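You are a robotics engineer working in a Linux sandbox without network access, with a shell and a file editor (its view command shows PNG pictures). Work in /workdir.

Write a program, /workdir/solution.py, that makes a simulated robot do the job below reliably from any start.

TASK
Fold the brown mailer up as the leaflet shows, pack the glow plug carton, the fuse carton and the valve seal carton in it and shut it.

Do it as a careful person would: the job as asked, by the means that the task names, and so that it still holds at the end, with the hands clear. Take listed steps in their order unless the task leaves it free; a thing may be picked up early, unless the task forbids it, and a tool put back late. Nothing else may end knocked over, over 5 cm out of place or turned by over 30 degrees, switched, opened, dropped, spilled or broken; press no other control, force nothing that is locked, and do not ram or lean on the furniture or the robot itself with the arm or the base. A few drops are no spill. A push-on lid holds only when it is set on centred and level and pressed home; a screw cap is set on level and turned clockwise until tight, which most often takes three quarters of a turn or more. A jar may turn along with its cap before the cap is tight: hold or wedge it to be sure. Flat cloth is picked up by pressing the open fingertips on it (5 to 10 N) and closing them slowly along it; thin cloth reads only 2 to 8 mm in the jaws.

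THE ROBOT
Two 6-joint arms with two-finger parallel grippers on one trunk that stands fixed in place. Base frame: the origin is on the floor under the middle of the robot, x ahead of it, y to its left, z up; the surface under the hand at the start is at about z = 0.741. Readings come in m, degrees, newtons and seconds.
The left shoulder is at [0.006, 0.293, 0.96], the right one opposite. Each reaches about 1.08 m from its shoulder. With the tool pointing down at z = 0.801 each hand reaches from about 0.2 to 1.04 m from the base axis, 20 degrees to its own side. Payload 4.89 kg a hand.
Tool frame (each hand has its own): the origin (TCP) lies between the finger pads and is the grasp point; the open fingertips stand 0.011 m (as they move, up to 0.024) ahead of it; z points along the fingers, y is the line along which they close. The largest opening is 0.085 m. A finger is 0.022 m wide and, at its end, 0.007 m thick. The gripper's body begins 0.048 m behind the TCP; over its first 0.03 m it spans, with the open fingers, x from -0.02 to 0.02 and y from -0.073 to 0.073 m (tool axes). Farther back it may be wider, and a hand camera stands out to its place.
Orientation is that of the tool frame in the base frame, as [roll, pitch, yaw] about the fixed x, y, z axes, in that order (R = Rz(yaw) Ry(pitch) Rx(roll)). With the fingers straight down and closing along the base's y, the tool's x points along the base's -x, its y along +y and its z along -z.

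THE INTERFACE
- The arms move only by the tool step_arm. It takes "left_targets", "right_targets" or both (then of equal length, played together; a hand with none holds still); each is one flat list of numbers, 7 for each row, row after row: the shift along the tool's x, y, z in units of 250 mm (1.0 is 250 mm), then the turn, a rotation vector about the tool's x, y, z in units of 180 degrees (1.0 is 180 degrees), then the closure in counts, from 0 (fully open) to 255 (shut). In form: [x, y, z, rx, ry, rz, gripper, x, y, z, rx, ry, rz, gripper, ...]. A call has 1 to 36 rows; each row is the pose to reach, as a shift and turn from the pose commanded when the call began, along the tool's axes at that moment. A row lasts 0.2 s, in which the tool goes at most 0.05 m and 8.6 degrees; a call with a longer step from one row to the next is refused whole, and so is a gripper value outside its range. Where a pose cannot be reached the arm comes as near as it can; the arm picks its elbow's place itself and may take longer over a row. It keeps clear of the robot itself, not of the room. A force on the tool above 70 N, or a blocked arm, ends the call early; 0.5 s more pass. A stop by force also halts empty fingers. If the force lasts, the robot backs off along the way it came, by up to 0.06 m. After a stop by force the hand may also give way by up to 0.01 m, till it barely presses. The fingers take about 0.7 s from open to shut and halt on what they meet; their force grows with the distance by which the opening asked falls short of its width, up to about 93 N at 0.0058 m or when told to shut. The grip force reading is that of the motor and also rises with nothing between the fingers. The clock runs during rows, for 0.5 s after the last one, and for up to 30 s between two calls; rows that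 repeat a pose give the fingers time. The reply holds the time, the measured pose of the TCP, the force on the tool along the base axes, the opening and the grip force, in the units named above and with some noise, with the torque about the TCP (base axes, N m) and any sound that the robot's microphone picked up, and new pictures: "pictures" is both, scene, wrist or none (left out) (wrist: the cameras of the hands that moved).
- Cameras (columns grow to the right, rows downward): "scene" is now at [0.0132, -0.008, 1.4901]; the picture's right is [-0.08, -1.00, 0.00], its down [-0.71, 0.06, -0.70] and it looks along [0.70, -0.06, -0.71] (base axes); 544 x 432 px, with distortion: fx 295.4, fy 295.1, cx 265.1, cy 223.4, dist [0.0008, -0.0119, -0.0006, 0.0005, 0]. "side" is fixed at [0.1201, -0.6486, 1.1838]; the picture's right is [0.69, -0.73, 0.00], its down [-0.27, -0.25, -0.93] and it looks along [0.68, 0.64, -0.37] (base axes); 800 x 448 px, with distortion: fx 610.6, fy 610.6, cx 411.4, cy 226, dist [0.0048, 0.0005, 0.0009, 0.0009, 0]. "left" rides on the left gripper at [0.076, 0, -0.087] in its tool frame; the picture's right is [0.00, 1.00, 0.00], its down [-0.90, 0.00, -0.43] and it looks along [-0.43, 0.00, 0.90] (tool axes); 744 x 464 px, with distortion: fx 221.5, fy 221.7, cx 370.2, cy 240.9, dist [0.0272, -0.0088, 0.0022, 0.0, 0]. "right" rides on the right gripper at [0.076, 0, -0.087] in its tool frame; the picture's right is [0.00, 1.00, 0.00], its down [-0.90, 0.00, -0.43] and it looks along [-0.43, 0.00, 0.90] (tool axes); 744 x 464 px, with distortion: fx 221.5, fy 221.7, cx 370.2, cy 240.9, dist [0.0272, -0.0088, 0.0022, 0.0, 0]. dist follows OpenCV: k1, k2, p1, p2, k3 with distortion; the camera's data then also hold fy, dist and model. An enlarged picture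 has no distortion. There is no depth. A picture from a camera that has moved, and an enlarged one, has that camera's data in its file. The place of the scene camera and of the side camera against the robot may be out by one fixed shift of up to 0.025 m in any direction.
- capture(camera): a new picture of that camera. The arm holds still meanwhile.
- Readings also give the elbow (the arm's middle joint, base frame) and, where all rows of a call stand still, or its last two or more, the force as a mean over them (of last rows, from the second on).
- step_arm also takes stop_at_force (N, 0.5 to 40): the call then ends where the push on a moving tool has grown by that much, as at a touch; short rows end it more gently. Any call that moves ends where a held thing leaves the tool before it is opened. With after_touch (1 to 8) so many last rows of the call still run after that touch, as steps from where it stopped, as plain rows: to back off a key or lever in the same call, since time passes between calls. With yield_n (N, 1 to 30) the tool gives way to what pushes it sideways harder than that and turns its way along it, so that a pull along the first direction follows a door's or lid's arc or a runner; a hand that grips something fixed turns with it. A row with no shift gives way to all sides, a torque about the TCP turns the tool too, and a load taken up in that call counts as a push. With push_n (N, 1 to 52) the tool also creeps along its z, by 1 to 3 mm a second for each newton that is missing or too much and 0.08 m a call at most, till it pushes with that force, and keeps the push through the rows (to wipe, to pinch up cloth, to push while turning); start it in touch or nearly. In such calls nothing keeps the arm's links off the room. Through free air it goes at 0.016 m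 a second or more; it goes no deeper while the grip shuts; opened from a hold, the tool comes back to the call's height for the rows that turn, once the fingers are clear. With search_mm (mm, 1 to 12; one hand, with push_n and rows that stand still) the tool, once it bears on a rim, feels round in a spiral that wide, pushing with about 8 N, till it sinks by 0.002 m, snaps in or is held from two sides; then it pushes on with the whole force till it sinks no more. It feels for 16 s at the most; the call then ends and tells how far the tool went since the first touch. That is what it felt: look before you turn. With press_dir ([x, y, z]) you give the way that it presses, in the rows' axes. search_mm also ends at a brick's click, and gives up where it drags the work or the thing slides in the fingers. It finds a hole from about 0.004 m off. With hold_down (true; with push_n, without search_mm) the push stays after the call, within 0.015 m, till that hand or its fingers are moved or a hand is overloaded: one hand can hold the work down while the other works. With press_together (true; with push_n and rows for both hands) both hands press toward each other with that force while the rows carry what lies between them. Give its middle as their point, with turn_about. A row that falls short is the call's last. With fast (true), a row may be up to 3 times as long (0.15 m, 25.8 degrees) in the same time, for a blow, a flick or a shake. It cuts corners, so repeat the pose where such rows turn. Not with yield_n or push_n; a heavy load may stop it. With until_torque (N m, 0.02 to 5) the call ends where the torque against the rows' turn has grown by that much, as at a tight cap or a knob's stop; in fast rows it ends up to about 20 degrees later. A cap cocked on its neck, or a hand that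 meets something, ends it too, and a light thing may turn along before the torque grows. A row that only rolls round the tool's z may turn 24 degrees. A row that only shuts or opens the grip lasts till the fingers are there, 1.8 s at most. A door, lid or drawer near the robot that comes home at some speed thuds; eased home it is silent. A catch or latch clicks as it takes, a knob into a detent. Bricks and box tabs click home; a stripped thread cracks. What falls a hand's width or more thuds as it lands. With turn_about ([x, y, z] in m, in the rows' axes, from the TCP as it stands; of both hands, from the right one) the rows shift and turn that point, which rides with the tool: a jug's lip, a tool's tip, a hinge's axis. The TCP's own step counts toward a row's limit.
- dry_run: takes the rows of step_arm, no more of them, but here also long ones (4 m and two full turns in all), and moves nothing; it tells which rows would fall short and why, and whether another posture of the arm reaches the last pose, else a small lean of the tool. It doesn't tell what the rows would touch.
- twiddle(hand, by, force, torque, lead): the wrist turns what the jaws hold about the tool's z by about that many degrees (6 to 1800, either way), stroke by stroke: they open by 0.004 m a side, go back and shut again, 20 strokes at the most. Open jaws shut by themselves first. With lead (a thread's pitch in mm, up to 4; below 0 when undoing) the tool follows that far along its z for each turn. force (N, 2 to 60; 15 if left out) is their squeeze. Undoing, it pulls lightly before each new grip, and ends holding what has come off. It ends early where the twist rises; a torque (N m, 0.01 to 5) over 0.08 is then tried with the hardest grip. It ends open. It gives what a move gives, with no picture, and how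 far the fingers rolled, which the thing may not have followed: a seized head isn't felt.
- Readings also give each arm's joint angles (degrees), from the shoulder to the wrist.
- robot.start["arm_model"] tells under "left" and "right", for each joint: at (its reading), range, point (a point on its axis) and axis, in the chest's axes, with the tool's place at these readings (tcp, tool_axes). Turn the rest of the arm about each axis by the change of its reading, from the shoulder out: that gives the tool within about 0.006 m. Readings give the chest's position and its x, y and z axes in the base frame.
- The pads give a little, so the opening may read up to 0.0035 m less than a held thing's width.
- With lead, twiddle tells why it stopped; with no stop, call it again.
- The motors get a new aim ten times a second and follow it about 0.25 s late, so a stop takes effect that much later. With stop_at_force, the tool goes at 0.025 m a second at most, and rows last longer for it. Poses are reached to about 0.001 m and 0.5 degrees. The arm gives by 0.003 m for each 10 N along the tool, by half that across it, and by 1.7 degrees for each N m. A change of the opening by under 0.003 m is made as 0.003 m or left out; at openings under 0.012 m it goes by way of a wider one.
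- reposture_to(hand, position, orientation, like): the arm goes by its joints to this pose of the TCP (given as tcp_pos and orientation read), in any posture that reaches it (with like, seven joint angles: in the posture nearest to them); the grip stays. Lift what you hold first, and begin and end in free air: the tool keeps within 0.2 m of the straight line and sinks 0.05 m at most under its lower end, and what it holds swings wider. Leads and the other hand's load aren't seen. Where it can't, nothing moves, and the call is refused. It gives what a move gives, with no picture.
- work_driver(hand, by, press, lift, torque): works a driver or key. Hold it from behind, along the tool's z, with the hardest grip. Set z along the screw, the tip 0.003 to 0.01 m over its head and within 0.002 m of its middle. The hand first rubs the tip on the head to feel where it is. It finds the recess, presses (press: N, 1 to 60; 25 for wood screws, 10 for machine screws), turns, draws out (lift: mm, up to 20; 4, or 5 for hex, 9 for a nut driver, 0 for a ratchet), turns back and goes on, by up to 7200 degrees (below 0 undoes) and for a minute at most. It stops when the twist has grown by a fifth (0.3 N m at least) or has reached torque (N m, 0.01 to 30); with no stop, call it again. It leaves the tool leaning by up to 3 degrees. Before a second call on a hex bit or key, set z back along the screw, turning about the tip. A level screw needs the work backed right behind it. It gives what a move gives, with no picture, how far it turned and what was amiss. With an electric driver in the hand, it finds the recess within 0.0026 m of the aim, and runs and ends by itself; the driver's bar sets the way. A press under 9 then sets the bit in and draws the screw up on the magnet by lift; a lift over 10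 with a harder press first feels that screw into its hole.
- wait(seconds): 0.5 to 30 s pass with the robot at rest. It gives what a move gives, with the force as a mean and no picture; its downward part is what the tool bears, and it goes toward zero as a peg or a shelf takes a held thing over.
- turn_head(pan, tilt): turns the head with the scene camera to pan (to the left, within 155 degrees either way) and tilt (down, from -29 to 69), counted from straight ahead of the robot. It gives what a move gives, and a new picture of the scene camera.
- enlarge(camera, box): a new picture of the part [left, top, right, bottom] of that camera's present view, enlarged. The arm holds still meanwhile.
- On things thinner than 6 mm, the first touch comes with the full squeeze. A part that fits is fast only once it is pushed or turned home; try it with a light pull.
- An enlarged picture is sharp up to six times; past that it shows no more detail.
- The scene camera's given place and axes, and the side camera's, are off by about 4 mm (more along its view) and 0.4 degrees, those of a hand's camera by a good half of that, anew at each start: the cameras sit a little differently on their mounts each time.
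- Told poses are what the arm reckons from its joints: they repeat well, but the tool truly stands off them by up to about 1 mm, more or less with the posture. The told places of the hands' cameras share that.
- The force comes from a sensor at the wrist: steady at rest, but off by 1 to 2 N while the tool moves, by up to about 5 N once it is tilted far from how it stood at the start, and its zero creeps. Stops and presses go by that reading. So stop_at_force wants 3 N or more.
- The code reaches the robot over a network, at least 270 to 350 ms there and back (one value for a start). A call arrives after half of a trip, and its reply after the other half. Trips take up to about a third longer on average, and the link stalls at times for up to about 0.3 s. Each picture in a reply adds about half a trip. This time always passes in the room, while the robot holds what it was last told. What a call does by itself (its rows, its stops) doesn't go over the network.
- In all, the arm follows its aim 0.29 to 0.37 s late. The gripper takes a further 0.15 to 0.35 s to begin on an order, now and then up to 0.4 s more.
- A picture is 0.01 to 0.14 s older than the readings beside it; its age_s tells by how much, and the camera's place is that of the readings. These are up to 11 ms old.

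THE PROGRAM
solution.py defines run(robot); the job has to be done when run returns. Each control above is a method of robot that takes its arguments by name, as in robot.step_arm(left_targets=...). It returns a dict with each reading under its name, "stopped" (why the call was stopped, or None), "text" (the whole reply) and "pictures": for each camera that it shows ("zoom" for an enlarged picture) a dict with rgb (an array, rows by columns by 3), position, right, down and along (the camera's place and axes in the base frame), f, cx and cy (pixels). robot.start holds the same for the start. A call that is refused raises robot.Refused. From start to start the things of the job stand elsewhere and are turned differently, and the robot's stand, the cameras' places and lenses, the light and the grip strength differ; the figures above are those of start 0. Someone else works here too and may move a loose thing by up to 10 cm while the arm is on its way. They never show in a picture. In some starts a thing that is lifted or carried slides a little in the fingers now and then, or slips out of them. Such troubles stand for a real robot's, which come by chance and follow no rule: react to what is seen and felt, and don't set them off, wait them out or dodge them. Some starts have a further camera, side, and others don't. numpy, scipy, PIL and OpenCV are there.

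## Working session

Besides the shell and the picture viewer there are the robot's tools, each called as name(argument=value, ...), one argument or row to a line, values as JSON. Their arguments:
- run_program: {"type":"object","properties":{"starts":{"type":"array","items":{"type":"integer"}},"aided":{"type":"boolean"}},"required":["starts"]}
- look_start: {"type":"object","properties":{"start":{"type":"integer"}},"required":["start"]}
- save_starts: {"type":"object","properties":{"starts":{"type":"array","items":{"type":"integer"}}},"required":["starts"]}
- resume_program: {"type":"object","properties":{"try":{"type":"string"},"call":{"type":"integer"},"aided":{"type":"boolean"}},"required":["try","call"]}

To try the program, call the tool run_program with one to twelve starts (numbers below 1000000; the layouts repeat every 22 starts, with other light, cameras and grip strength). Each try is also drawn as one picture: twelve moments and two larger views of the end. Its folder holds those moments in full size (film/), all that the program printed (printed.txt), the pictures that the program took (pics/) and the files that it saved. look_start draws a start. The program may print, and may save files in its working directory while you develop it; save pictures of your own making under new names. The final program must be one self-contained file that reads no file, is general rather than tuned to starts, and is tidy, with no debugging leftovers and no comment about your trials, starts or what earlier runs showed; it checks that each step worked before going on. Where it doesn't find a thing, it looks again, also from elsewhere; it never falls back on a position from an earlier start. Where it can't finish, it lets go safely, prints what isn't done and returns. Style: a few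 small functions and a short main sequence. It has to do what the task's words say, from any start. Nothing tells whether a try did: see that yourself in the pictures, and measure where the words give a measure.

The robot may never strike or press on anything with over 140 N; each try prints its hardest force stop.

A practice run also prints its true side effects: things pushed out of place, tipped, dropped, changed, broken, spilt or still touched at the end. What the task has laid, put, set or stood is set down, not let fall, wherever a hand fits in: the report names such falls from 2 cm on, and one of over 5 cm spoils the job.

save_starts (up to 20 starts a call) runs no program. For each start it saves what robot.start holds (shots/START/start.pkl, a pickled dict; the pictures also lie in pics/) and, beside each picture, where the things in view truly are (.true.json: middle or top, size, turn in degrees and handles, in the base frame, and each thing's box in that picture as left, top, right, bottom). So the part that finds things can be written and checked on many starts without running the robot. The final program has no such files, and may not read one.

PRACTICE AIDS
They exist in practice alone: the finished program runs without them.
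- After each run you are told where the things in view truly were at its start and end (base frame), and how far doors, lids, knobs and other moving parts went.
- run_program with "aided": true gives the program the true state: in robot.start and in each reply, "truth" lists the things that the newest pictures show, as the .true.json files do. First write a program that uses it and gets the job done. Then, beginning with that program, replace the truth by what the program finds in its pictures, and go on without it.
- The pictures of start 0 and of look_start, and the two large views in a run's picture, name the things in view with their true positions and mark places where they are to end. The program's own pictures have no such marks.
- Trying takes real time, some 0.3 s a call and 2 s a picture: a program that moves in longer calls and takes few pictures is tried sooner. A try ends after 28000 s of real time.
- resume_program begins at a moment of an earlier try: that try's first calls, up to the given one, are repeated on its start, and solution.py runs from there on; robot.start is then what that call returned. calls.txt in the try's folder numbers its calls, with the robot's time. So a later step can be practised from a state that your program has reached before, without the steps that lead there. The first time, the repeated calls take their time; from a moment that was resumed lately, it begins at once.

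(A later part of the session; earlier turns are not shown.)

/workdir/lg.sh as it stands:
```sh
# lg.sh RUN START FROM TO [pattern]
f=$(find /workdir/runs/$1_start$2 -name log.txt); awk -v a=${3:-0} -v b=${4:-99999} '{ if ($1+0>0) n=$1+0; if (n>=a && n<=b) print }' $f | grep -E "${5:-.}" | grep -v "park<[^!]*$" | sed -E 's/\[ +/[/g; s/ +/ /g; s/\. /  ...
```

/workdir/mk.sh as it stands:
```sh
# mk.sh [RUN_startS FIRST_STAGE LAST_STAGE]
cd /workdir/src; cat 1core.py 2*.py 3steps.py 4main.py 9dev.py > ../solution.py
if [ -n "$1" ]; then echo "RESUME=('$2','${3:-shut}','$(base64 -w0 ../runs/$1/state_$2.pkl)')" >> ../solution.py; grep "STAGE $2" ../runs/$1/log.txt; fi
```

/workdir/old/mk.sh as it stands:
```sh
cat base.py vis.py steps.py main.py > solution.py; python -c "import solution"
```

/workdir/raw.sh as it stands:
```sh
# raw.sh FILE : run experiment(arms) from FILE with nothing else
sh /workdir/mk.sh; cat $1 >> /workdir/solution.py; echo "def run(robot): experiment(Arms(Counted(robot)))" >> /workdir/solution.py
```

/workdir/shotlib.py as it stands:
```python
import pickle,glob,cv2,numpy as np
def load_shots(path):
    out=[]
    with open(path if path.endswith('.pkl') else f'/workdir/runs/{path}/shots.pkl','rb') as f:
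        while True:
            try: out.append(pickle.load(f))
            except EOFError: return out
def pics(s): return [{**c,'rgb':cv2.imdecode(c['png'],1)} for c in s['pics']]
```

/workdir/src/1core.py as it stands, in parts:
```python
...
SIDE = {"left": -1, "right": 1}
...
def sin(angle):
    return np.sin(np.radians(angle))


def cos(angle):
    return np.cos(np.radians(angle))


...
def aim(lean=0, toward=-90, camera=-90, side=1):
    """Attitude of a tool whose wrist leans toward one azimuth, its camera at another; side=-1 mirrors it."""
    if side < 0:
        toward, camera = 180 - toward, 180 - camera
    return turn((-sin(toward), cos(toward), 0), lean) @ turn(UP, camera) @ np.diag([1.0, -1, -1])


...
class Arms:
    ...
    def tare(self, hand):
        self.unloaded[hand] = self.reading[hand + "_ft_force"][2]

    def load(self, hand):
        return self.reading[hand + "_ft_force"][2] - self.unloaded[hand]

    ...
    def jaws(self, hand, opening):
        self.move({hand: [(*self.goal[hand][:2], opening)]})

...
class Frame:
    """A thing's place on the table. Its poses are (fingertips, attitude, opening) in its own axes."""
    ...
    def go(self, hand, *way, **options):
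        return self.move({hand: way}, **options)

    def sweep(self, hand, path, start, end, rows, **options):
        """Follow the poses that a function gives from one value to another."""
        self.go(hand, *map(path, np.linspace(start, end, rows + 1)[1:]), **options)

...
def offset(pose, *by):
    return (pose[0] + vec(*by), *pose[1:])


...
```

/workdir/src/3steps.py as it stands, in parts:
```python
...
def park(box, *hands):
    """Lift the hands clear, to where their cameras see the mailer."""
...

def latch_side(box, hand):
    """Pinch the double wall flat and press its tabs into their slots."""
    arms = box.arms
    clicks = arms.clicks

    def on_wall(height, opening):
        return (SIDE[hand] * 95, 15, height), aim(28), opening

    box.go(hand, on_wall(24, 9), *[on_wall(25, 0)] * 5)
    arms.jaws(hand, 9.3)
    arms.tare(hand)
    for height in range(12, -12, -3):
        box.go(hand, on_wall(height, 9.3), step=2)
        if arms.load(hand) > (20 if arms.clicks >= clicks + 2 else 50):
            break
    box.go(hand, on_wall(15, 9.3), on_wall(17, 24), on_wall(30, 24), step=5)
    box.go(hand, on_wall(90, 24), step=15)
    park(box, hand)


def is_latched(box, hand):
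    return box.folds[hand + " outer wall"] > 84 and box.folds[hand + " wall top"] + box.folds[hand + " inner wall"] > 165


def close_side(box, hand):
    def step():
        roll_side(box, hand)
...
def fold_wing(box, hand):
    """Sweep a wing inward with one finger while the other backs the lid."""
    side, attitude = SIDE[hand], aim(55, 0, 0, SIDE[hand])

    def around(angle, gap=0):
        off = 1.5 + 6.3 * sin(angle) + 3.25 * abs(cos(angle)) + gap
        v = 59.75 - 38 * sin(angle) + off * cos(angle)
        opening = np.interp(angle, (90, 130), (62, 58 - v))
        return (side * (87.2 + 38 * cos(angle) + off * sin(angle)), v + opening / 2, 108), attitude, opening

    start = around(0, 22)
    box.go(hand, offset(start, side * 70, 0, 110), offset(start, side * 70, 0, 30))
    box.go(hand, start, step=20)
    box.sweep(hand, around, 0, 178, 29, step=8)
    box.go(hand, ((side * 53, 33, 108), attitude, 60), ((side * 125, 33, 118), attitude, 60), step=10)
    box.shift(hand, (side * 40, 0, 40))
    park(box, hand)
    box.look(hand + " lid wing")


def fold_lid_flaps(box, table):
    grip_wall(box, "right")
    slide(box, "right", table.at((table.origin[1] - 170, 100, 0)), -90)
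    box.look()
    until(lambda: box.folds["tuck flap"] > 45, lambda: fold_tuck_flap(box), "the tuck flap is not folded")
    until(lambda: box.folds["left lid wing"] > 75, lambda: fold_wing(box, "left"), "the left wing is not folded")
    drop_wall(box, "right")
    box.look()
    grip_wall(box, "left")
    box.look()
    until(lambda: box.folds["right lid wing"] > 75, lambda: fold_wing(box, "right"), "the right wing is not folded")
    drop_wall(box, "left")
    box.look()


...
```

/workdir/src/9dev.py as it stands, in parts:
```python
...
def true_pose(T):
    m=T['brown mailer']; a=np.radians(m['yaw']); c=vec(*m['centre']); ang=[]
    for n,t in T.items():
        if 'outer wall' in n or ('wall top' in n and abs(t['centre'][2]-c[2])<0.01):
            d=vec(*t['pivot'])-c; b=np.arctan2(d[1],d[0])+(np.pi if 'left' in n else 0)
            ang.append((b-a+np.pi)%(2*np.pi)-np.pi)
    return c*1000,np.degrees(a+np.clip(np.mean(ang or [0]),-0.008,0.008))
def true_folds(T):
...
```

resume_program(
  try="runs/044_start20",
  call=327,
  aided=true,
)

```text
start 20: the program ran to its end; ended at 821 s after 71 calls; force stops 1, the hardest at 87 N; side effects: post box lid is still touched; post box flap is still touched; post box right roll is still touched; picture: runs/056_start20/film.png
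truly, at the start (base frame, m): brown mailer middle [0.74, -0.03, 0.737], turned -93.0 degrees; glow plug carton middle [0.949, 0.365, 0.745], turned -24.0 degrees; brown mailer inside top [0.744, -0.03, 0.739], turned -93.0 degrees; fuse carton middle [0.952, -0.38, 0.743], turned -20.0 degrees; valve seal carton middle [1.042, -0.184, 0.745], turned 166.0 degrees; brown mailer left inner wall middle [0.752, 0.178, 0.737], turned to 0.0 degrees (shut 90.0, open 0.0); brown mailer left front ear middle [0.658, 0.095, 0.737], turned to -0.0 degrees (shut 90.0, open 0.0); brown mailer left wall top middle [0.75, 0.141, 0.737], turned to 0.0 degrees (shut 90.0, open 0.0); brown mailer left outer wall middle [0.748, 0.103, 0.737], turned to -0.0 degrees (shut 90.0, open 0.0); brown mailer right front ear middle [0.644, -0.145, 0.737], turned to -0.0 degrees (shut 90.0, open 0.0); brown mailer right inner wall middle [0.729, -0.237, 0.737], turned to 0.0 degrees (shut 90.0, open 0.0); brown mailer right wall top middle [0.731, -0.2, 0.737], turned to 0.0 degrees (shut 90.0, open 0.0); brown mailer front wall middle [0.65, -0.025, 0.737], turned to -0.0 degrees (shut 90.0, open 0.0); brown mailer left back ear middle [0.837, 0.085, 0.737], turned to 0.0 degrees (shut 90.0, open 0.0); brown mailer right outer wall middle [0.733, -0.162, 0.737], turned to -0.0 degrees (shut 90.0, open 0.0); brown mailer right back ear middle [0.823, -0.154, 0.737], turned to 0.0 degrees (shut 90.0, open 0.0)
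truly, at the end (base frame, m): brown mailer middle [0.753, 0.158, 0.737], turned -79.0 degrees; glow plug carton middle [0.74, 0.159, 0.766], turned -79.0 degrees; brown mailer inside top [0.757, 0.158, 0.739], turned -79.0 degrees; fuse carton middle [0.763, 0.121, 0.746], turned 11.0 degrees; valve seal carton middle [0.749, 0.193, 0.748], turned -169.0 degrees; brown mailer tuck flap middle [0.742, 0.155, 0.92], turned to 47.4 degrees (shut 90.0, open 0.0); brown mailer right lid wing middle [0.782, 0.075, 0.848], turned to 91.6 degrees (shut 90.0, open 0.0); brown mailer right wall top middle [0.771, 0.064, 0.807], turned to 83.9 degrees (shut 90.0, open 0.0); brown mailer right back ear middle [0.802, 0.07, 0.77], turned to 89.5 degrees (shut 90.0, open 0.0); brown mailer lid middle [0.789, 0.164, 0.858], turned to 20.6 degrees (shut 90.0, open 0.0); brown mailer right outer wall middle [0.772, 0.061, 0.772], turned to 89.6 degrees (shut 90.0, open 0.0); brown mailer right inner wall middle [0.77, 0.068, 0.773], turned to 95.5 degrees (shut 90.0, open 0.0); brown mailer right front ear middle [0.74, 0.058, 0.77], turned to 89.5 degrees (shut 90.0, open 0.0); brown mailer left lid wing middle [0.749, 0.252, 0.849], turned to 74.5 degrees (shut 90.0, open 0.0); brown mailer back wall middle [0.809, 0.168, 0.772], turned to 90.2 degrees (shut 90.0, open 0.0); brown mailer left wall top middle [0.736, 0.251, 0.806], turned to 95.0 degrees (shut 90.0, open 0.0)
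truly, parts that move: brown mailer left inner wall turns from 90 (shut) to 0 (open) degrees: 0 at the start, 0 to 109.2 on the way, 91.7 at the end; brown mailer left front ear turns from 90 (shut) to 0 (open) degrees: -0 at the start, -0 to 152.9 on the way, 89.5 at the end; brown mailer left wall top turns from 90 (shut) to 0 (open) degrees: 0 at the start, 0 to 95.1 on the way, 95 at the end; brown mailer left outer wall turns from 90 (shut) to 0 (open) degrees: -0 at the start, -0 to 90.3 on the way, 89.6 at the end; brown mailer right front ear turns from 90 (shut) to 0 (open) degrees: -0 at the start, -0 to 151.5 on the way, 89.5 at the end; brown mailer right inner wall turns from 90 (shut) to 0 (open) degrees: 0 at the start, 0 to 110 on the way, 95.5 at the end; brown mailer right wall top turns from 90 (shut) to 0 (open) degrees: 0 at the start, 0 to 87.1 on the way, 83.9 at the end; brown mailer front wall turns from 90 (shut) to 0 (open) degrees: -0 at the start, -3.6 to 132.3 on the way, 89.6 at the end
sweep
    self.go(hand, *map(path, np.linspace(start, end, rows + 1)[1:]), **options)
    ~~~~~~~^^^^^^^^^^^^^^^^^^^^^^^^^^^^^^^^^^^^^^^^^^^^^^^^^^^^^^^^^^^^^^^^^^^^
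  File "solution.py", line 183, in go
    return self.move({hand: way}, **options)
           ~~~~~~~~~^^^^^^^^^^^^^^^^^^^^^^^^
  File "solution.py", line 180, in move
    return self.arms.move({hand: [self.pose(*pose) for pose in way] for hand, way in ways.items()}, **options)
           ~~~~~~~~~~~~~~^^^^^^^^^^^^^^^^^^^^^^^^^^^^^^^^^^^^^^^^^^^^^^^^^^^^^^^^^^^^^^^^^^^^^^^^^^^^^^^^^^^^^
  File "solution.py", line 144, in move
    raise Unfinished("a hand met something in its way")
sol.Unfinished: a hand met something in its way

shut 398 l=-3 tf=55 llw=75 rwt=84 riw=96
```

```bash
cd /workdir && sh lg.sh 056 20 345 400 'LOOK|assumed|wing|grip_wall|shut_lid' 150; grep -o "left lid wing turns[^;]*\|right lid wing turns[^;]*" -r runs/056_start20/*.txt | head
```

```text
346 LOOK true_box<fold_tuck_flap moved [-1 -1 2] 0.5 l=1 tf=56
347 717s fold_wing<fold_lid_flaps | l [-194.8 117.4 136.9] F[1 0 -1] w60.7 g0
348 719s fold_wing<fold_lid_flaps | l [-125.1 116.7 107.4] F[1 -1 -1] w60.7 g0
349 727s fold_wing<fold_lid_flaps | l [-49.9 55 107.9] F[-2 0 -2] w8.4 g14
350 731s fold_wing<fold_lid_flaps | l [-125.2 32.6 117.6] F[2 -1 -2] w60.1 g0
351 732s fold_wing<fold_lid_flaps | l [-165.2 32.8 157.7] F[2 -1 -2] w60.1 g0
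 assumed left lid wing
355 LOOK true_box<fold_wing moved [0 0 2] 0.0 llw=84 l=-4
362 LOOK true_box<fold_lid_flaps moved [0 0 2] 0.3 llw=75 l=-5
363 750s grip_wall<fold_lid_flaps | l [-94.6 -39.8 87.1] F[-1 2 -1] w29.9 g0
364 752s grip_wall<fold_lid_flaps | l [-95.2 -20.2 44.5] F[0 3 -1] w29.9 g0
365 755s grip_wall<fold_lid_flaps | l [-95.4 -20 42.2] F[0 3 2] w9.7 g33
368 LOOK true_box<fold_lid_flaps moved [0 0 2] 0.2 l=-4
369 761s fold_wing<fold_lid_flaps | r [195.5 117.7 137.8] F[1 -2 2] w62.5 g0
370 763s fold_wing<fold_lid_flaps | r [125.3 117.3 107.7] F[2 -1 0] w62.5 g0
371 770s fold_wing<fold_lid_flaps | r [51.1 55.8 108.1] F[8 -3 2] w7.9 g13
372 774s fold_wing<fold_lid_flaps | r [125.1 33.1 117.3] F[1 -1 1] w59.6 g0
373 775s fold_wing<fold_lid_flaps | r [165 32.9 157.5] F[1 -2 0] w59.6 g0
 assumed right lid wing
377 LOOK true_box<fold_wing moved [-1 -1 2] -0.5 rlw=84
384 LOOK true_box<fold_lid_flaps moved [0 0 2] 0.0 rlw=76
392 LOOK true_box<shut moved [0 0 2] 0.5 rlw=91
393 808s shut_lid<shut | l [4.1 49.1 245.4] F[0 0 0] w70.0 g0 | r [92 19.4 73.9] F[0 -4 19]
394 810s shut_lid<shut | l [4.4 48.7 186.2] F[-1 -1 2] w70.4 g1 | r [92 19.5 73.9] F[0 -4 19]
395 813s shut_lid<shut | l [4.4 41.1 178.8] F[-1 2 28] w46.9 g16 | r [91.9 19.5 74 ] F[1 0 17]
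396 818s shut_lid<shut | l [3.2 -6.3 157.1] F[-1 1 6] w42.0 g5 !! stopped in row 16 (left hand): the held thing left the tool; the commanded pose is n
397 819s shut_lid<shut | l [3.5 -8.9 155 ] F[-2 4 7] w38.1 g1 | r [90.9 17.2 74.8] F[1 -5 6] !! stopped in row 4 (left hand): the held thing left the 
398 821s shut_lid<shut | l [3.3 -11.8 150.7] F[-3 2 10] w42.5 g11 | r [90.5 18 74.9] F[2 -3 7] !! stopped in row 3 (left hand): the force on the tool 
```

```bash
cd /workdir && cat > tmp/e2.py <<'E'
def truth(arms,*cams): return {t['name']:t for h in cams for t in arms.robot.capture(camera=h)['truth']}
def experiment(arms):
    T=truth(arms,'left','scene'); box=Frame(arms,*true_pose(T)); box.origin[2]=735.0; hand='left'; arms.goal['right']=(*arms.goal['right'][:2],2)
    side, attitude = SIDE[hand], aim(55, 0, 0, SIDE[hand])
    def around(angle, gap=0):
        off = 1.5 + 6.3 * sin(angle) + 3.25 * abs(cos(angle)) + gap
        v = 59.75 - 38 * sin(angle) + off * cos(angle)
        opening = np.interp(angle, (90, 130), (62, 58 - v))
        return (side * (87.2 + 38 * cos(angle) + off * sin(angle)), v + opening / 2, 108), attitude, opening
    def show(t): print(t,true_folds(truth(arms,'left')).get('left lid wing'),end=' | ')
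    start = around(0, 22)
    box.go(hand, offset(start, side * 70, 0, 110), offset(start, side * 70, 0, 30))
    box.go(hand, start, step=20); a=0
    for top,hold in ((110,0),(130,0),(150,0),(150,15),(165,0),(165,0),(178,0),(178,25)):
        box.sweep(hand, around, a, top, 27, step=8); show(f'{top} {hold}')
        if hold: arms.robot.wait(seconds=hold)
        box.sweep(hand, around, top, 30, 15, step=8); a=30; show('rest'); arms.robot.wait(seconds=10); show('later'); print()
E
sh raw.sh tmp/e2.py; sed -n '340,346p' runs/056_start20/calls.txt; tail -3 runs/056_start20/calls.txt; grep "table felt" runs/044_start20/log.txt
```

```text
340 703.1 s step_arm
341 705.1 s step_arm
342 707.2 s step_arm
343 711.4 s step_arm
344 711.8 s enlarge
345 712.4 s capture
346 712.9 s capture
396 817.5 s step_arm
397 819.0 s step_arm
398 820.6 s step_arm
table felt 735.0 true 736.0
```

resume_program(
  try="runs/056_start20",
  call=343,
  aided=true,
)

```text
start 20: the program ran to its end; ended at 946 s after 54 calls; force stops 0; side effects: post box right side is still touched; post box right inner is still touched; picture: runs/057_start20/film.png
truly, at the start (base frame, m): brown mailer middle [0.74, -0.03, 0.737], turned -93.0 degrees; glow plug carton middle [0.949, 0.365, 0.745], turned -24.0 degrees; brown mailer inside top [0.744, -0.03, 0.739], turned -93.0 degrees; fuse carton middle [0.952, -0.38, 0.743], turned -20.0 degrees; valve seal carton middle [1.042, -0.184, 0.745], turned 166.0 degrees; brown mailer left inner wall middle [0.752, 0.178, 0.737], turned to 0.0 degrees (shut 90.0, open 0.0); brown mailer left front ear middle [0.658, 0.095, 0.737], turned to -0.0 degrees (shut 90.0, open 0.0); brown mailer left wall top middle [0.75, 0.141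, 0.737], turned to 0.0 degrees (shut 90.0, open 0.0); brown mailer left outer wall middle [0.748, 0.103, 0.737], turned to -0.0 degrees (shut 90.0, open 0.0); brown mailer right front ear middle [0.644, -0.145, 0.737], turned to -0.0 degrees (shut 90.0, open 0.0); brown mailer right inner wall middle [0.729, -0.237, 0.737], turned to 0.0 degrees (shut 90.0, open 0.0); brown mailer right wall top middle [0.731, -0.2, 0.737], turned to 0.0 degrees (shut 90.0, open 0.0); brown mailer front wall middle [0.65, -0.025, 0.737], turned to -0.0 degrees (shut 90.0, open 0.0); brown mailer left back ear middle [0.837, 0.085, 0.737], turned to 0.0 degrees (shut 90.0, open 0.0); brown mailer right outer wall middle [0.733, -0.162, 0.737], turned to -0.0 degrees (shut 90.0, open 0.0); brown mailer right back ear middle [0.823, -0.154, 0.737], turned to 0.0 degrees (shut 90.0, open 0.0)
truly, at the end (base frame, m): brown mailer middle [0.778, 0.159, 0.737], turned -90.0 degrees; glow plug carton middle [0.764, 0.162, 0.766], turned -90.0 degrees; valve seal carton middle [0.78, 0.194, 0.748], turned 180.0 degrees; brown mailer right front ear middle [0.746, 0.064, 0.77], turned to 89.6 degrees (shut 90.0, open 0.0); brown mailer right wall top middle [0.777, 0.064, 0.807], turned to 84.7 degrees (shut 90.0, open 0.0); brown mailer right inner wall middle [0.777, 0.067, 0.773], turned to 95.7 degrees (shut 90.0, open 0.0); brown mailer right outer wall middle [0.777, 0.06, 0.772], turned to 90.0 degrees (shut 90.0, open 0.0); brown mailer left lid wing middle [0.811, 0.24, 0.862], turned to 103.4 degrees (shut 90.0, open 0.0); brown mailer left wall top middle [0.778, 0.254, 0.806], turned to 88.5 degrees (shut 90.0, open 0.0); brown mailer front wall middle [0.721, 0.159, 0.771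], turned to 89.7 degrees (shut 90.0, open 0.0); brown mailer left back ear middle [0.809, 0.254, 0.77], turned to 89.5 degrees (shut 90.0, open 0.0); brown mailer right lid wing middle [0.835, 0.046, 0.861], turned to 1.1 degrees (shut 90.0, open 0.0); brown mailer left outer wall middle [0.778, 0.257, 0.772], turned to 89.6 degrees (shut 90.0, open 0.0); brown mailer left inner wall middle [0.778, 0.25, 0.772], turned to 90.9 degrees (shut 90.0, open 0.0); brown mailer back wall middle [0.834, 0.159, 0.772], turned to 90.2 degrees (shut 90.0, open 0.0); brown mailer lid middle [0.835, 0.159, 0.861], turned to -1.8 degrees (shut 90.0, open 0.0)
truly, parts that move: brown mailer left inner wall turns from 90 (shut) to 0 (open) degrees: 0 at the start, 0 to 90.9 on the way, 90.9 at the end; brown mailer left front ear turns from 90 (shut) to 0 (open) degrees: -0 at the start, -0 to -0 on the way, -0 at the end; brown mailer left wall top turns from 90 (shut) to 0 (open) degrees: 0 at the start, 0 to 88.6 on the way, 88.5 at the end; brown mailer left outer wall turns from 90 (shut) to 0 (open) degrees: -0 at the start, -0 to 89.6 on the way, 89.6 at the end; brown mailer right front ear turns from 90 (shut) to 0 (open) degrees: -0 at the start, -0 to 90 on the way, 89.6 at the end; brown mailer right inner wall turns from 90 (shut) to 0 (open) degrees: 0 at the start, 0 to 95.7 on the way, 95.7 at the end; brown mailer right wall top turns from 90 (shut) to 0 (open) degrees: 0 at the start, 0 to 84.9 on the way, 84.7 at the end; brown mailer front wall turns from 90 (shut) to 0 (open) degrees: -0 at the start, -0 to 89.7 on the way, 89.7 at the end
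110 0 106.2 | rest 55.6 | later 55.6 | 
130 0 125.1 | rest 67.0 | later 67.0 | 
150 0 146.7 | rest 78.9 | later 78.9 | 
150 15 148.5 | rest 89.2 | later 89.1 | 
165 0 163.7 | rest 94.4 | later 94.4 | 
165 0 161.5 | rest 96.2 | later 96.2 | 
178 0 172.0 | rest 100.3 | later 100.2 | 
178 25 172.0 | rest 103.5 | later 103.4 |
```

```bash
cd /workdir && python - <<'E'
p='src/3steps.py'; s=open(p).read()
s=s.replace('''    box.sweep(hand, around, 0, 178, 29, step=8)
    box.go(hand, ((side * 53, 33, 108), attitude, 60), ((side * 125, 33, 118), attitude, 60), step=10)
''','''    box.sweep(hand, around, 0, 168, 27, step=8)
    box.arms.robot.wait(seconds=5)
    box.go(hand, ((side * 58, 25, 108), attitude, 78), ((side * 125, 25, 118), attitude, 78), step=8)
''')
s=s.replace('lid wing"] > 75','lid wing"] > 83')
open(p,'w').write(s)
E
sh mk.sh 044_start20 fold_lid_flaps
```

```text
327 ==== STAGE fold_lid_flaps
```

resume_program(
  try="runs/044_start20",
  call=327,
  aided=true,
)

```text
start 20: the program ran to its end; ended at 845 s after 82 calls; force stops 0; side effects: none; picture: runs/058_start20/film.png
truly, at the start (base frame, m): brown mailer middle [0.74, -0.03, 0.737], turned -93.0 degrees; glow plug carton middle [0.949, 0.365, 0.745], turned -24.0 degrees; brown mailer inside top [0.744, -0.03, 0.739], turned -93.0 degrees; fuse carton middle [0.952, -0.38, 0.743], turned -20.0 degrees; valve seal carton middle [1.042, -0.184, 0.745], turned 166.0 degrees; brown mailer left inner wall middle [0.752, 0.178, 0.737], turned to 0.0 degrees (shut 90.0, open 0.0); brown mailer left front ear middle [0.658, 0.095, 0.737], turned to -0.0 degrees (shut 90.0, open 0.0); brown mailer left wall top middle [0.75, 0.141, 0.737], turned to 0.0 degrees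 (shut 90.0, open 0.0); brown mailer left outer wall middle [0.748, 0.103, 0.737], turned to -0.0 degrees (shut 90.0, open 0.0); brown mailer right front ear middle [0.644, -0.145, 0.737], turned to -0.0 degrees (shut 90.0, open 0.0); brown mailer right inner wall middle [0.729, -0.237, 0.737], turned to 0.0 degrees (shut 90.0, open 0.0); brown mailer right wall top middle [0.731, -0.2, 0.737], turned to 0.0 degrees (shut 90.0, open 0.0); brown mailer front wall middle [0.65, -0.025, 0.737], turned to -0.0 degrees (shut 90.0, open 0.0); brown mailer left back ear middle [0.837, 0.085, 0.737], turned to 0.0 degrees (shut 90.0, open 0.0); brown mailer right outer wall middle [0.733, -0.162, 0.737], turned to -0.0 degrees (shut 90.0, open 0.0); brown mailer right back ear middle [0.823, -0.154, 0.737], turned to 0.0 degrees (shut 90.0, open 0.0)
truly, at the end (base frame, m): brown mailer middle [0.777, 0.158, 0.737], turned -90.0 degrees; glow plug carton middle [0.764, 0.161, 0.766], turned -91.0 degrees; valve seal carton middle [0.777, 0.193, 0.748], turned -180.0 degrees; brown mailer left wall top middle [0.777, 0.253, 0.806], turned to 87.7 degrees (shut 90.0, open 0.0); brown mailer right wall top middle [0.777, 0.063, 0.807], turned to 85.0 degrees (shut 90.0, open 0.0); brown mailer left front ear middle [0.745, 0.253, 0.771], turned to 89.5 degrees (shut 90.0, open 0.0); brown mailer left outer wall middle [0.777, 0.256, 0.772], turned to 89.6 degrees (shut 90.0, open 0.0); brown mailer right front ear middle [0.746, 0.063, 0.771], turned to 89.5 degrees (shut 90.0, open 0.0); brown mailer right outer wall middle [0.777, 0.059, 0.772], turned to 89.6 degrees (shut 90.0, open 0.0); brown mailer left inner wall middle [0.777, 0.249, 0.773], turned to 91.7 degrees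 (shut 90.0, open 0.0); brown mailer left lid wing middle [0.779, 0.241, 0.779], turned to 98.2 degrees (shut 90.0, open 0.0); brown mailer right inner wall middle [0.777, 0.066, 0.773], turned to 94.4 degrees (shut 90.0, open 0.0); brown mailer right lid wing middle [0.779, 0.074, 0.779], turned to 98.1 degrees (shut 90.0, open 0.0); brown mailer left back ear middle [0.808, 0.253, 0.77], turned to 89.5 degrees (shut 90.0, open 0.0); brown mailer lid middle [0.778, 0.158, 0.804], turned to 91.3 degrees (shut 90.0, open 0.0); brown mailer front wall middle [0.72, 0.158, 0.771], turned to 89.3 degrees (shut 90.0, open 0.0)
truly, parts that move: brown mailer left inner wall turns from 90 (shut) to 0 (open) degrees: 0 at the start, 0 to 91.8 on the way, 91.7 at the end; brown mailer left front ear turns from 90 (shut) to 0 (open) degrees: -0 at the start, -0 to 89.6 on the way, 89.5 at the end; brown mailer left wall top turns from 90 (shut) to 0 (open) degrees: 0 at the start, 0 to 88.6 on the way, 87.7 at the end; brown mailer left outer wall turns from 90 (shut) to 0 (open) degrees: -0 at the start, -0 to 90 on the way, 89.6 at the end; brown mailer right front ear turns from 90 (shut) to 0 (open) degrees: -0 at the start, -0 to 89.8 on the way, 89.5 at the end; brown mailer right inner wall turns from 90 (shut) to 0 (open) degrees: 0 at the start, 0 to 95.5 on the way, 94.4 at the end; brown mailer right wall top turns from 90 (shut) to 0 (open) degrees: 0 at the start, 0 to 85.4 on the way, 85 at the end; brown mailer front wall turns from 90 (shut) to 0 (open) degrees: -0 at the start, -0 to 89.7 on the way, 89.3 at the end
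shut 409 llw=98 rwt=85 riw=94 rlw=98
```

```bash
cd /workdir && python - <<'E'
p='src/3steps.py'; s=open(p).read()
a=s.index('def latch_side'); b=s.index('def is_latched')
s=s[:a]+'''def latch_side(box, hand):
    """Pinch the double wall flat and press it down until both its tabs have clicked into their slots."""
    arms = box.arms
    latched = arms.clicks + 2

    def on_wall(height, opening):
        return (SIDE[hand] * 95, 15, height), aim(28), opening

    for _ in range(3):
        box.go(hand, on_wall(24, 9), *[on_wall(25, 0)] * 5)
        arms.jaws(hand, 9.3)
        arms.tare(hand)
        for height in range(12, -12, -3):
            box.go(hand, on_wall(height, 9.3), step=2)
            if arms.load(hand) > (20 if arms.clicks >= latched else 50):
                break
        box.go(hand, on_wall(15, 9.3), step=5)
        if arms.clicks >= latched:
            break
    opening = 24 if arms.clicks >= latched else 70
    box.go(hand, on_wall(17, 24), on_wall(30, opening), step=5)
    box.go(hand, on_wall(90, opening), step=15)
    park(box, hand)


'''+s[b:]
s=s.replace("wait(seconds=5)","wait(seconds=4)")
open(p,'w').write(s)
E
cat > tmp/v1.py <<'E'
import sys; sys.path.insert(0,'/workdir')
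from shotlib import *
S=load_shots(sys.argv[1])
if len(sys.argv)==2: print(*[f"{i}:{s['call']}:{s['kind'][0]}:{s['where'].split('<')[0]}" for i,s in enumerate(S)])
else:
    rows=[]
    for i in sys.argv[2:]:
        ims=[cv2.resize(p['rgb'],(int(p['rgb'].shape[1]*380/p['rgb'].shape[0]),380)) for p in pics(S[int(i)])]; r=np.hstack(ims); rows.append(cv2.copyMakeBorder(r,0,0,0,max(0,1800-r.shape[1]),0)[:,:1800])
    cv2.imwrite('/workdir/tmp/a.png',np.vstack(rows)[...,::-1])
E
python tmp/v1.py 044_start20; python tmp/v1.py 044_start20 0 2 12 20
```

```text
0:4:o:survey 1:13:b:survey 2:16:c:survey 3:20:o:look_for_cartons 4:30:o:look_for_cartons 5:32:c:take 6:47:o:look_for_cartons 7:49:c:take 8:66:o:look_for_cartons 9:75:b:drag_blank 10:93:b:fold_back_wall 11:109:b:fold_front_wall 12:117:b:shove 13:135:b:fold_ears 14:144:b:crease_side 15:150:b:prepare_side 16:168:b:fold_ears 17:177:b:crease_side 18:183:b:prepare_side 19:191:b:shove 20:197:b:close_sides 21:214:b:close_side 22:219:b:close_sides 23:225:b:close_sides 24:241:b:close_side 25:248:b:close_sides 26:252:o:look_for_cartons 27:254:c:take 28:266:b:put_in 29:277:o:look_for_cartons 30:279:c:take 31:291:b:put_in 32:302:o:look_for_cartons 33:304:c:take 34:316:b:put_in 35:327:o:look_for_cartons 36:334:b:fold_lid_flaps 37:345:b:fold_tuck_flap 38:354:b:fold_wing 39:361:b:fold_lid_flaps 40:367:b:fold_lid_flaps 41:376:b:fold_wing 42:383:b:fold_lid_flaps 43:391:b:shut
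```

View /workdir/tmp/a.png

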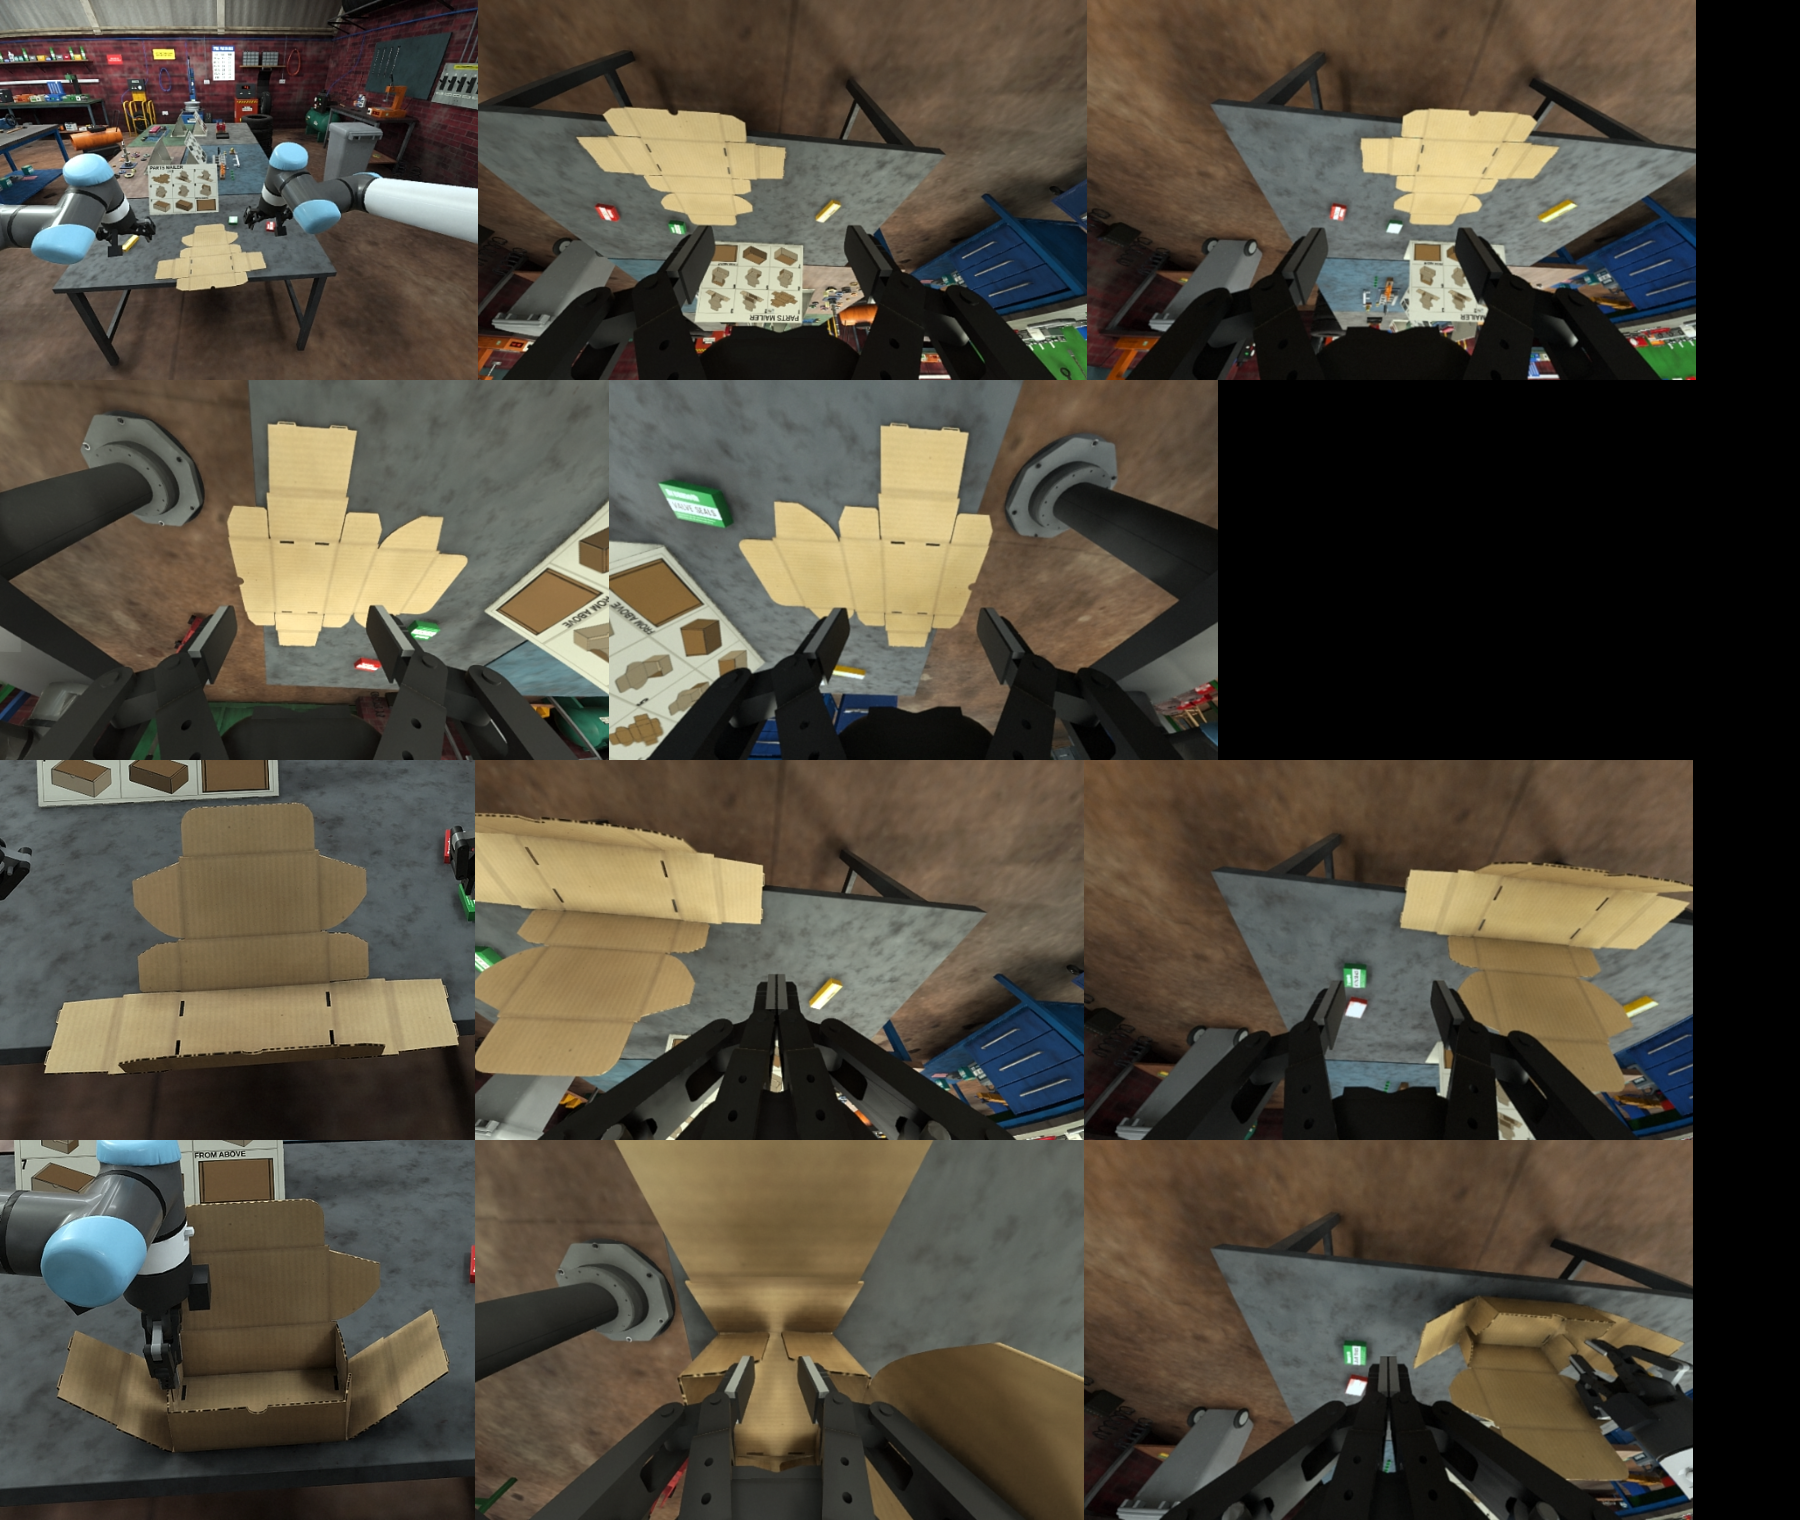

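```bash
cd /workdir && python tmp/v1.py 044_start20 24 35 41 && python - <<'E'
import sys; sys.path.insert(0,'/workdir')
from shotlib import *
a=cv2.imread('tmp/a.png'); s=load_shots('058_start20')[-1]
r=np.hstack([cv2.resize(p['rgb'],(int(p['rgb'].shape[1]*380/p['rgb'].shape[0]),380)) for p in pics(s)])[...,::-1]
cv2.imwrite('tmp/a.png',np.vstack([a[:,:r.shape[1]],r]))
print({k:v for k,v in pics(s)[0].items() if k not in('rgb','png')}); print({k:v for k,v in pics(s)[1].items() if k not in('rgb','png')})
E
ls runs/*/shots.pkl | tr '\n' ' '; ls shots; cat vis.py | head -5; wc vis.py
```

```text
{'position': array([ 0.0253, -0.0192,  1.5181]), 'right': array([-0.1707, -0.9853,  0.    ]), 'down': array([-0.4962,  0.086 , -0.8639]), 'along': array([ 0.8513, -0.1475, -0.5036]), 'f': 1729.1, 'cx': 822.6, 'cy': -288.5, 'age_s': 0.019, 'name': 'zoom'}
{'position': array([0.6273, 0.428 , 1.0411]), 'right': array([-5.0e-04,  1.0e+00,  5.5e-03]), 'down': array([ 0.7617, -0.0032,  0.6478]), 'along': array([ 0.6478,  0.0045, -0.7618]), 'f': 221.5, 'cx': 370.2, 'cy': 240.9, 'fy': 221.7, 'dist': array([ 0.0272, -0.0088,  0.0022,  0.    ,  0.    ]), 'model': 'radial', 'age_s': 0.04, 'name': 'left'}
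runs/036_start0/shots.pkl runs/036_start14/shots.pkl runs/036_start16/shots.pkl runs/036_start21/shots.pkl runs/037_start0/shots.pkl runs/037_start14/shots.pkl runs/037_start21/shots.pkl runs/038_start14/shots.pkl runs/039_start14/shots.pkl runs/040_start14/shots.pkl runs/040_start21/shots.pkl runs/040_start5/shots.pkl runs/041_start14/shots.pkl runs/041_start16/shots.pkl runs/041_start17/shots.pkl runs/041_start20/shots.pkl runs/042_start17/shots.pkl runs/044_start14/shots.pkl runs/044_start16/shots.pkl runs/044_start20/shots.pkl runs/044_start21/shots.pkl runs/056_start20/shots.pkl runs/058_start20/shots.pkl 0
1
10
1005
11
12
13
14
15
16
17
18
19
2
20
20011
21
22
3
33
4
42
5
6
7
777777
8
9
def project(cam,P):
    d=np.asarray(P,float)/1000-cam['position']; z=np.maximum(d@cam['along'],1e-3)
    x,y=d@cam['right']/z,d@cam['down']/z
    k=cam.get('dist')
    if k is not None:
  19   42 1007 vis.py
```

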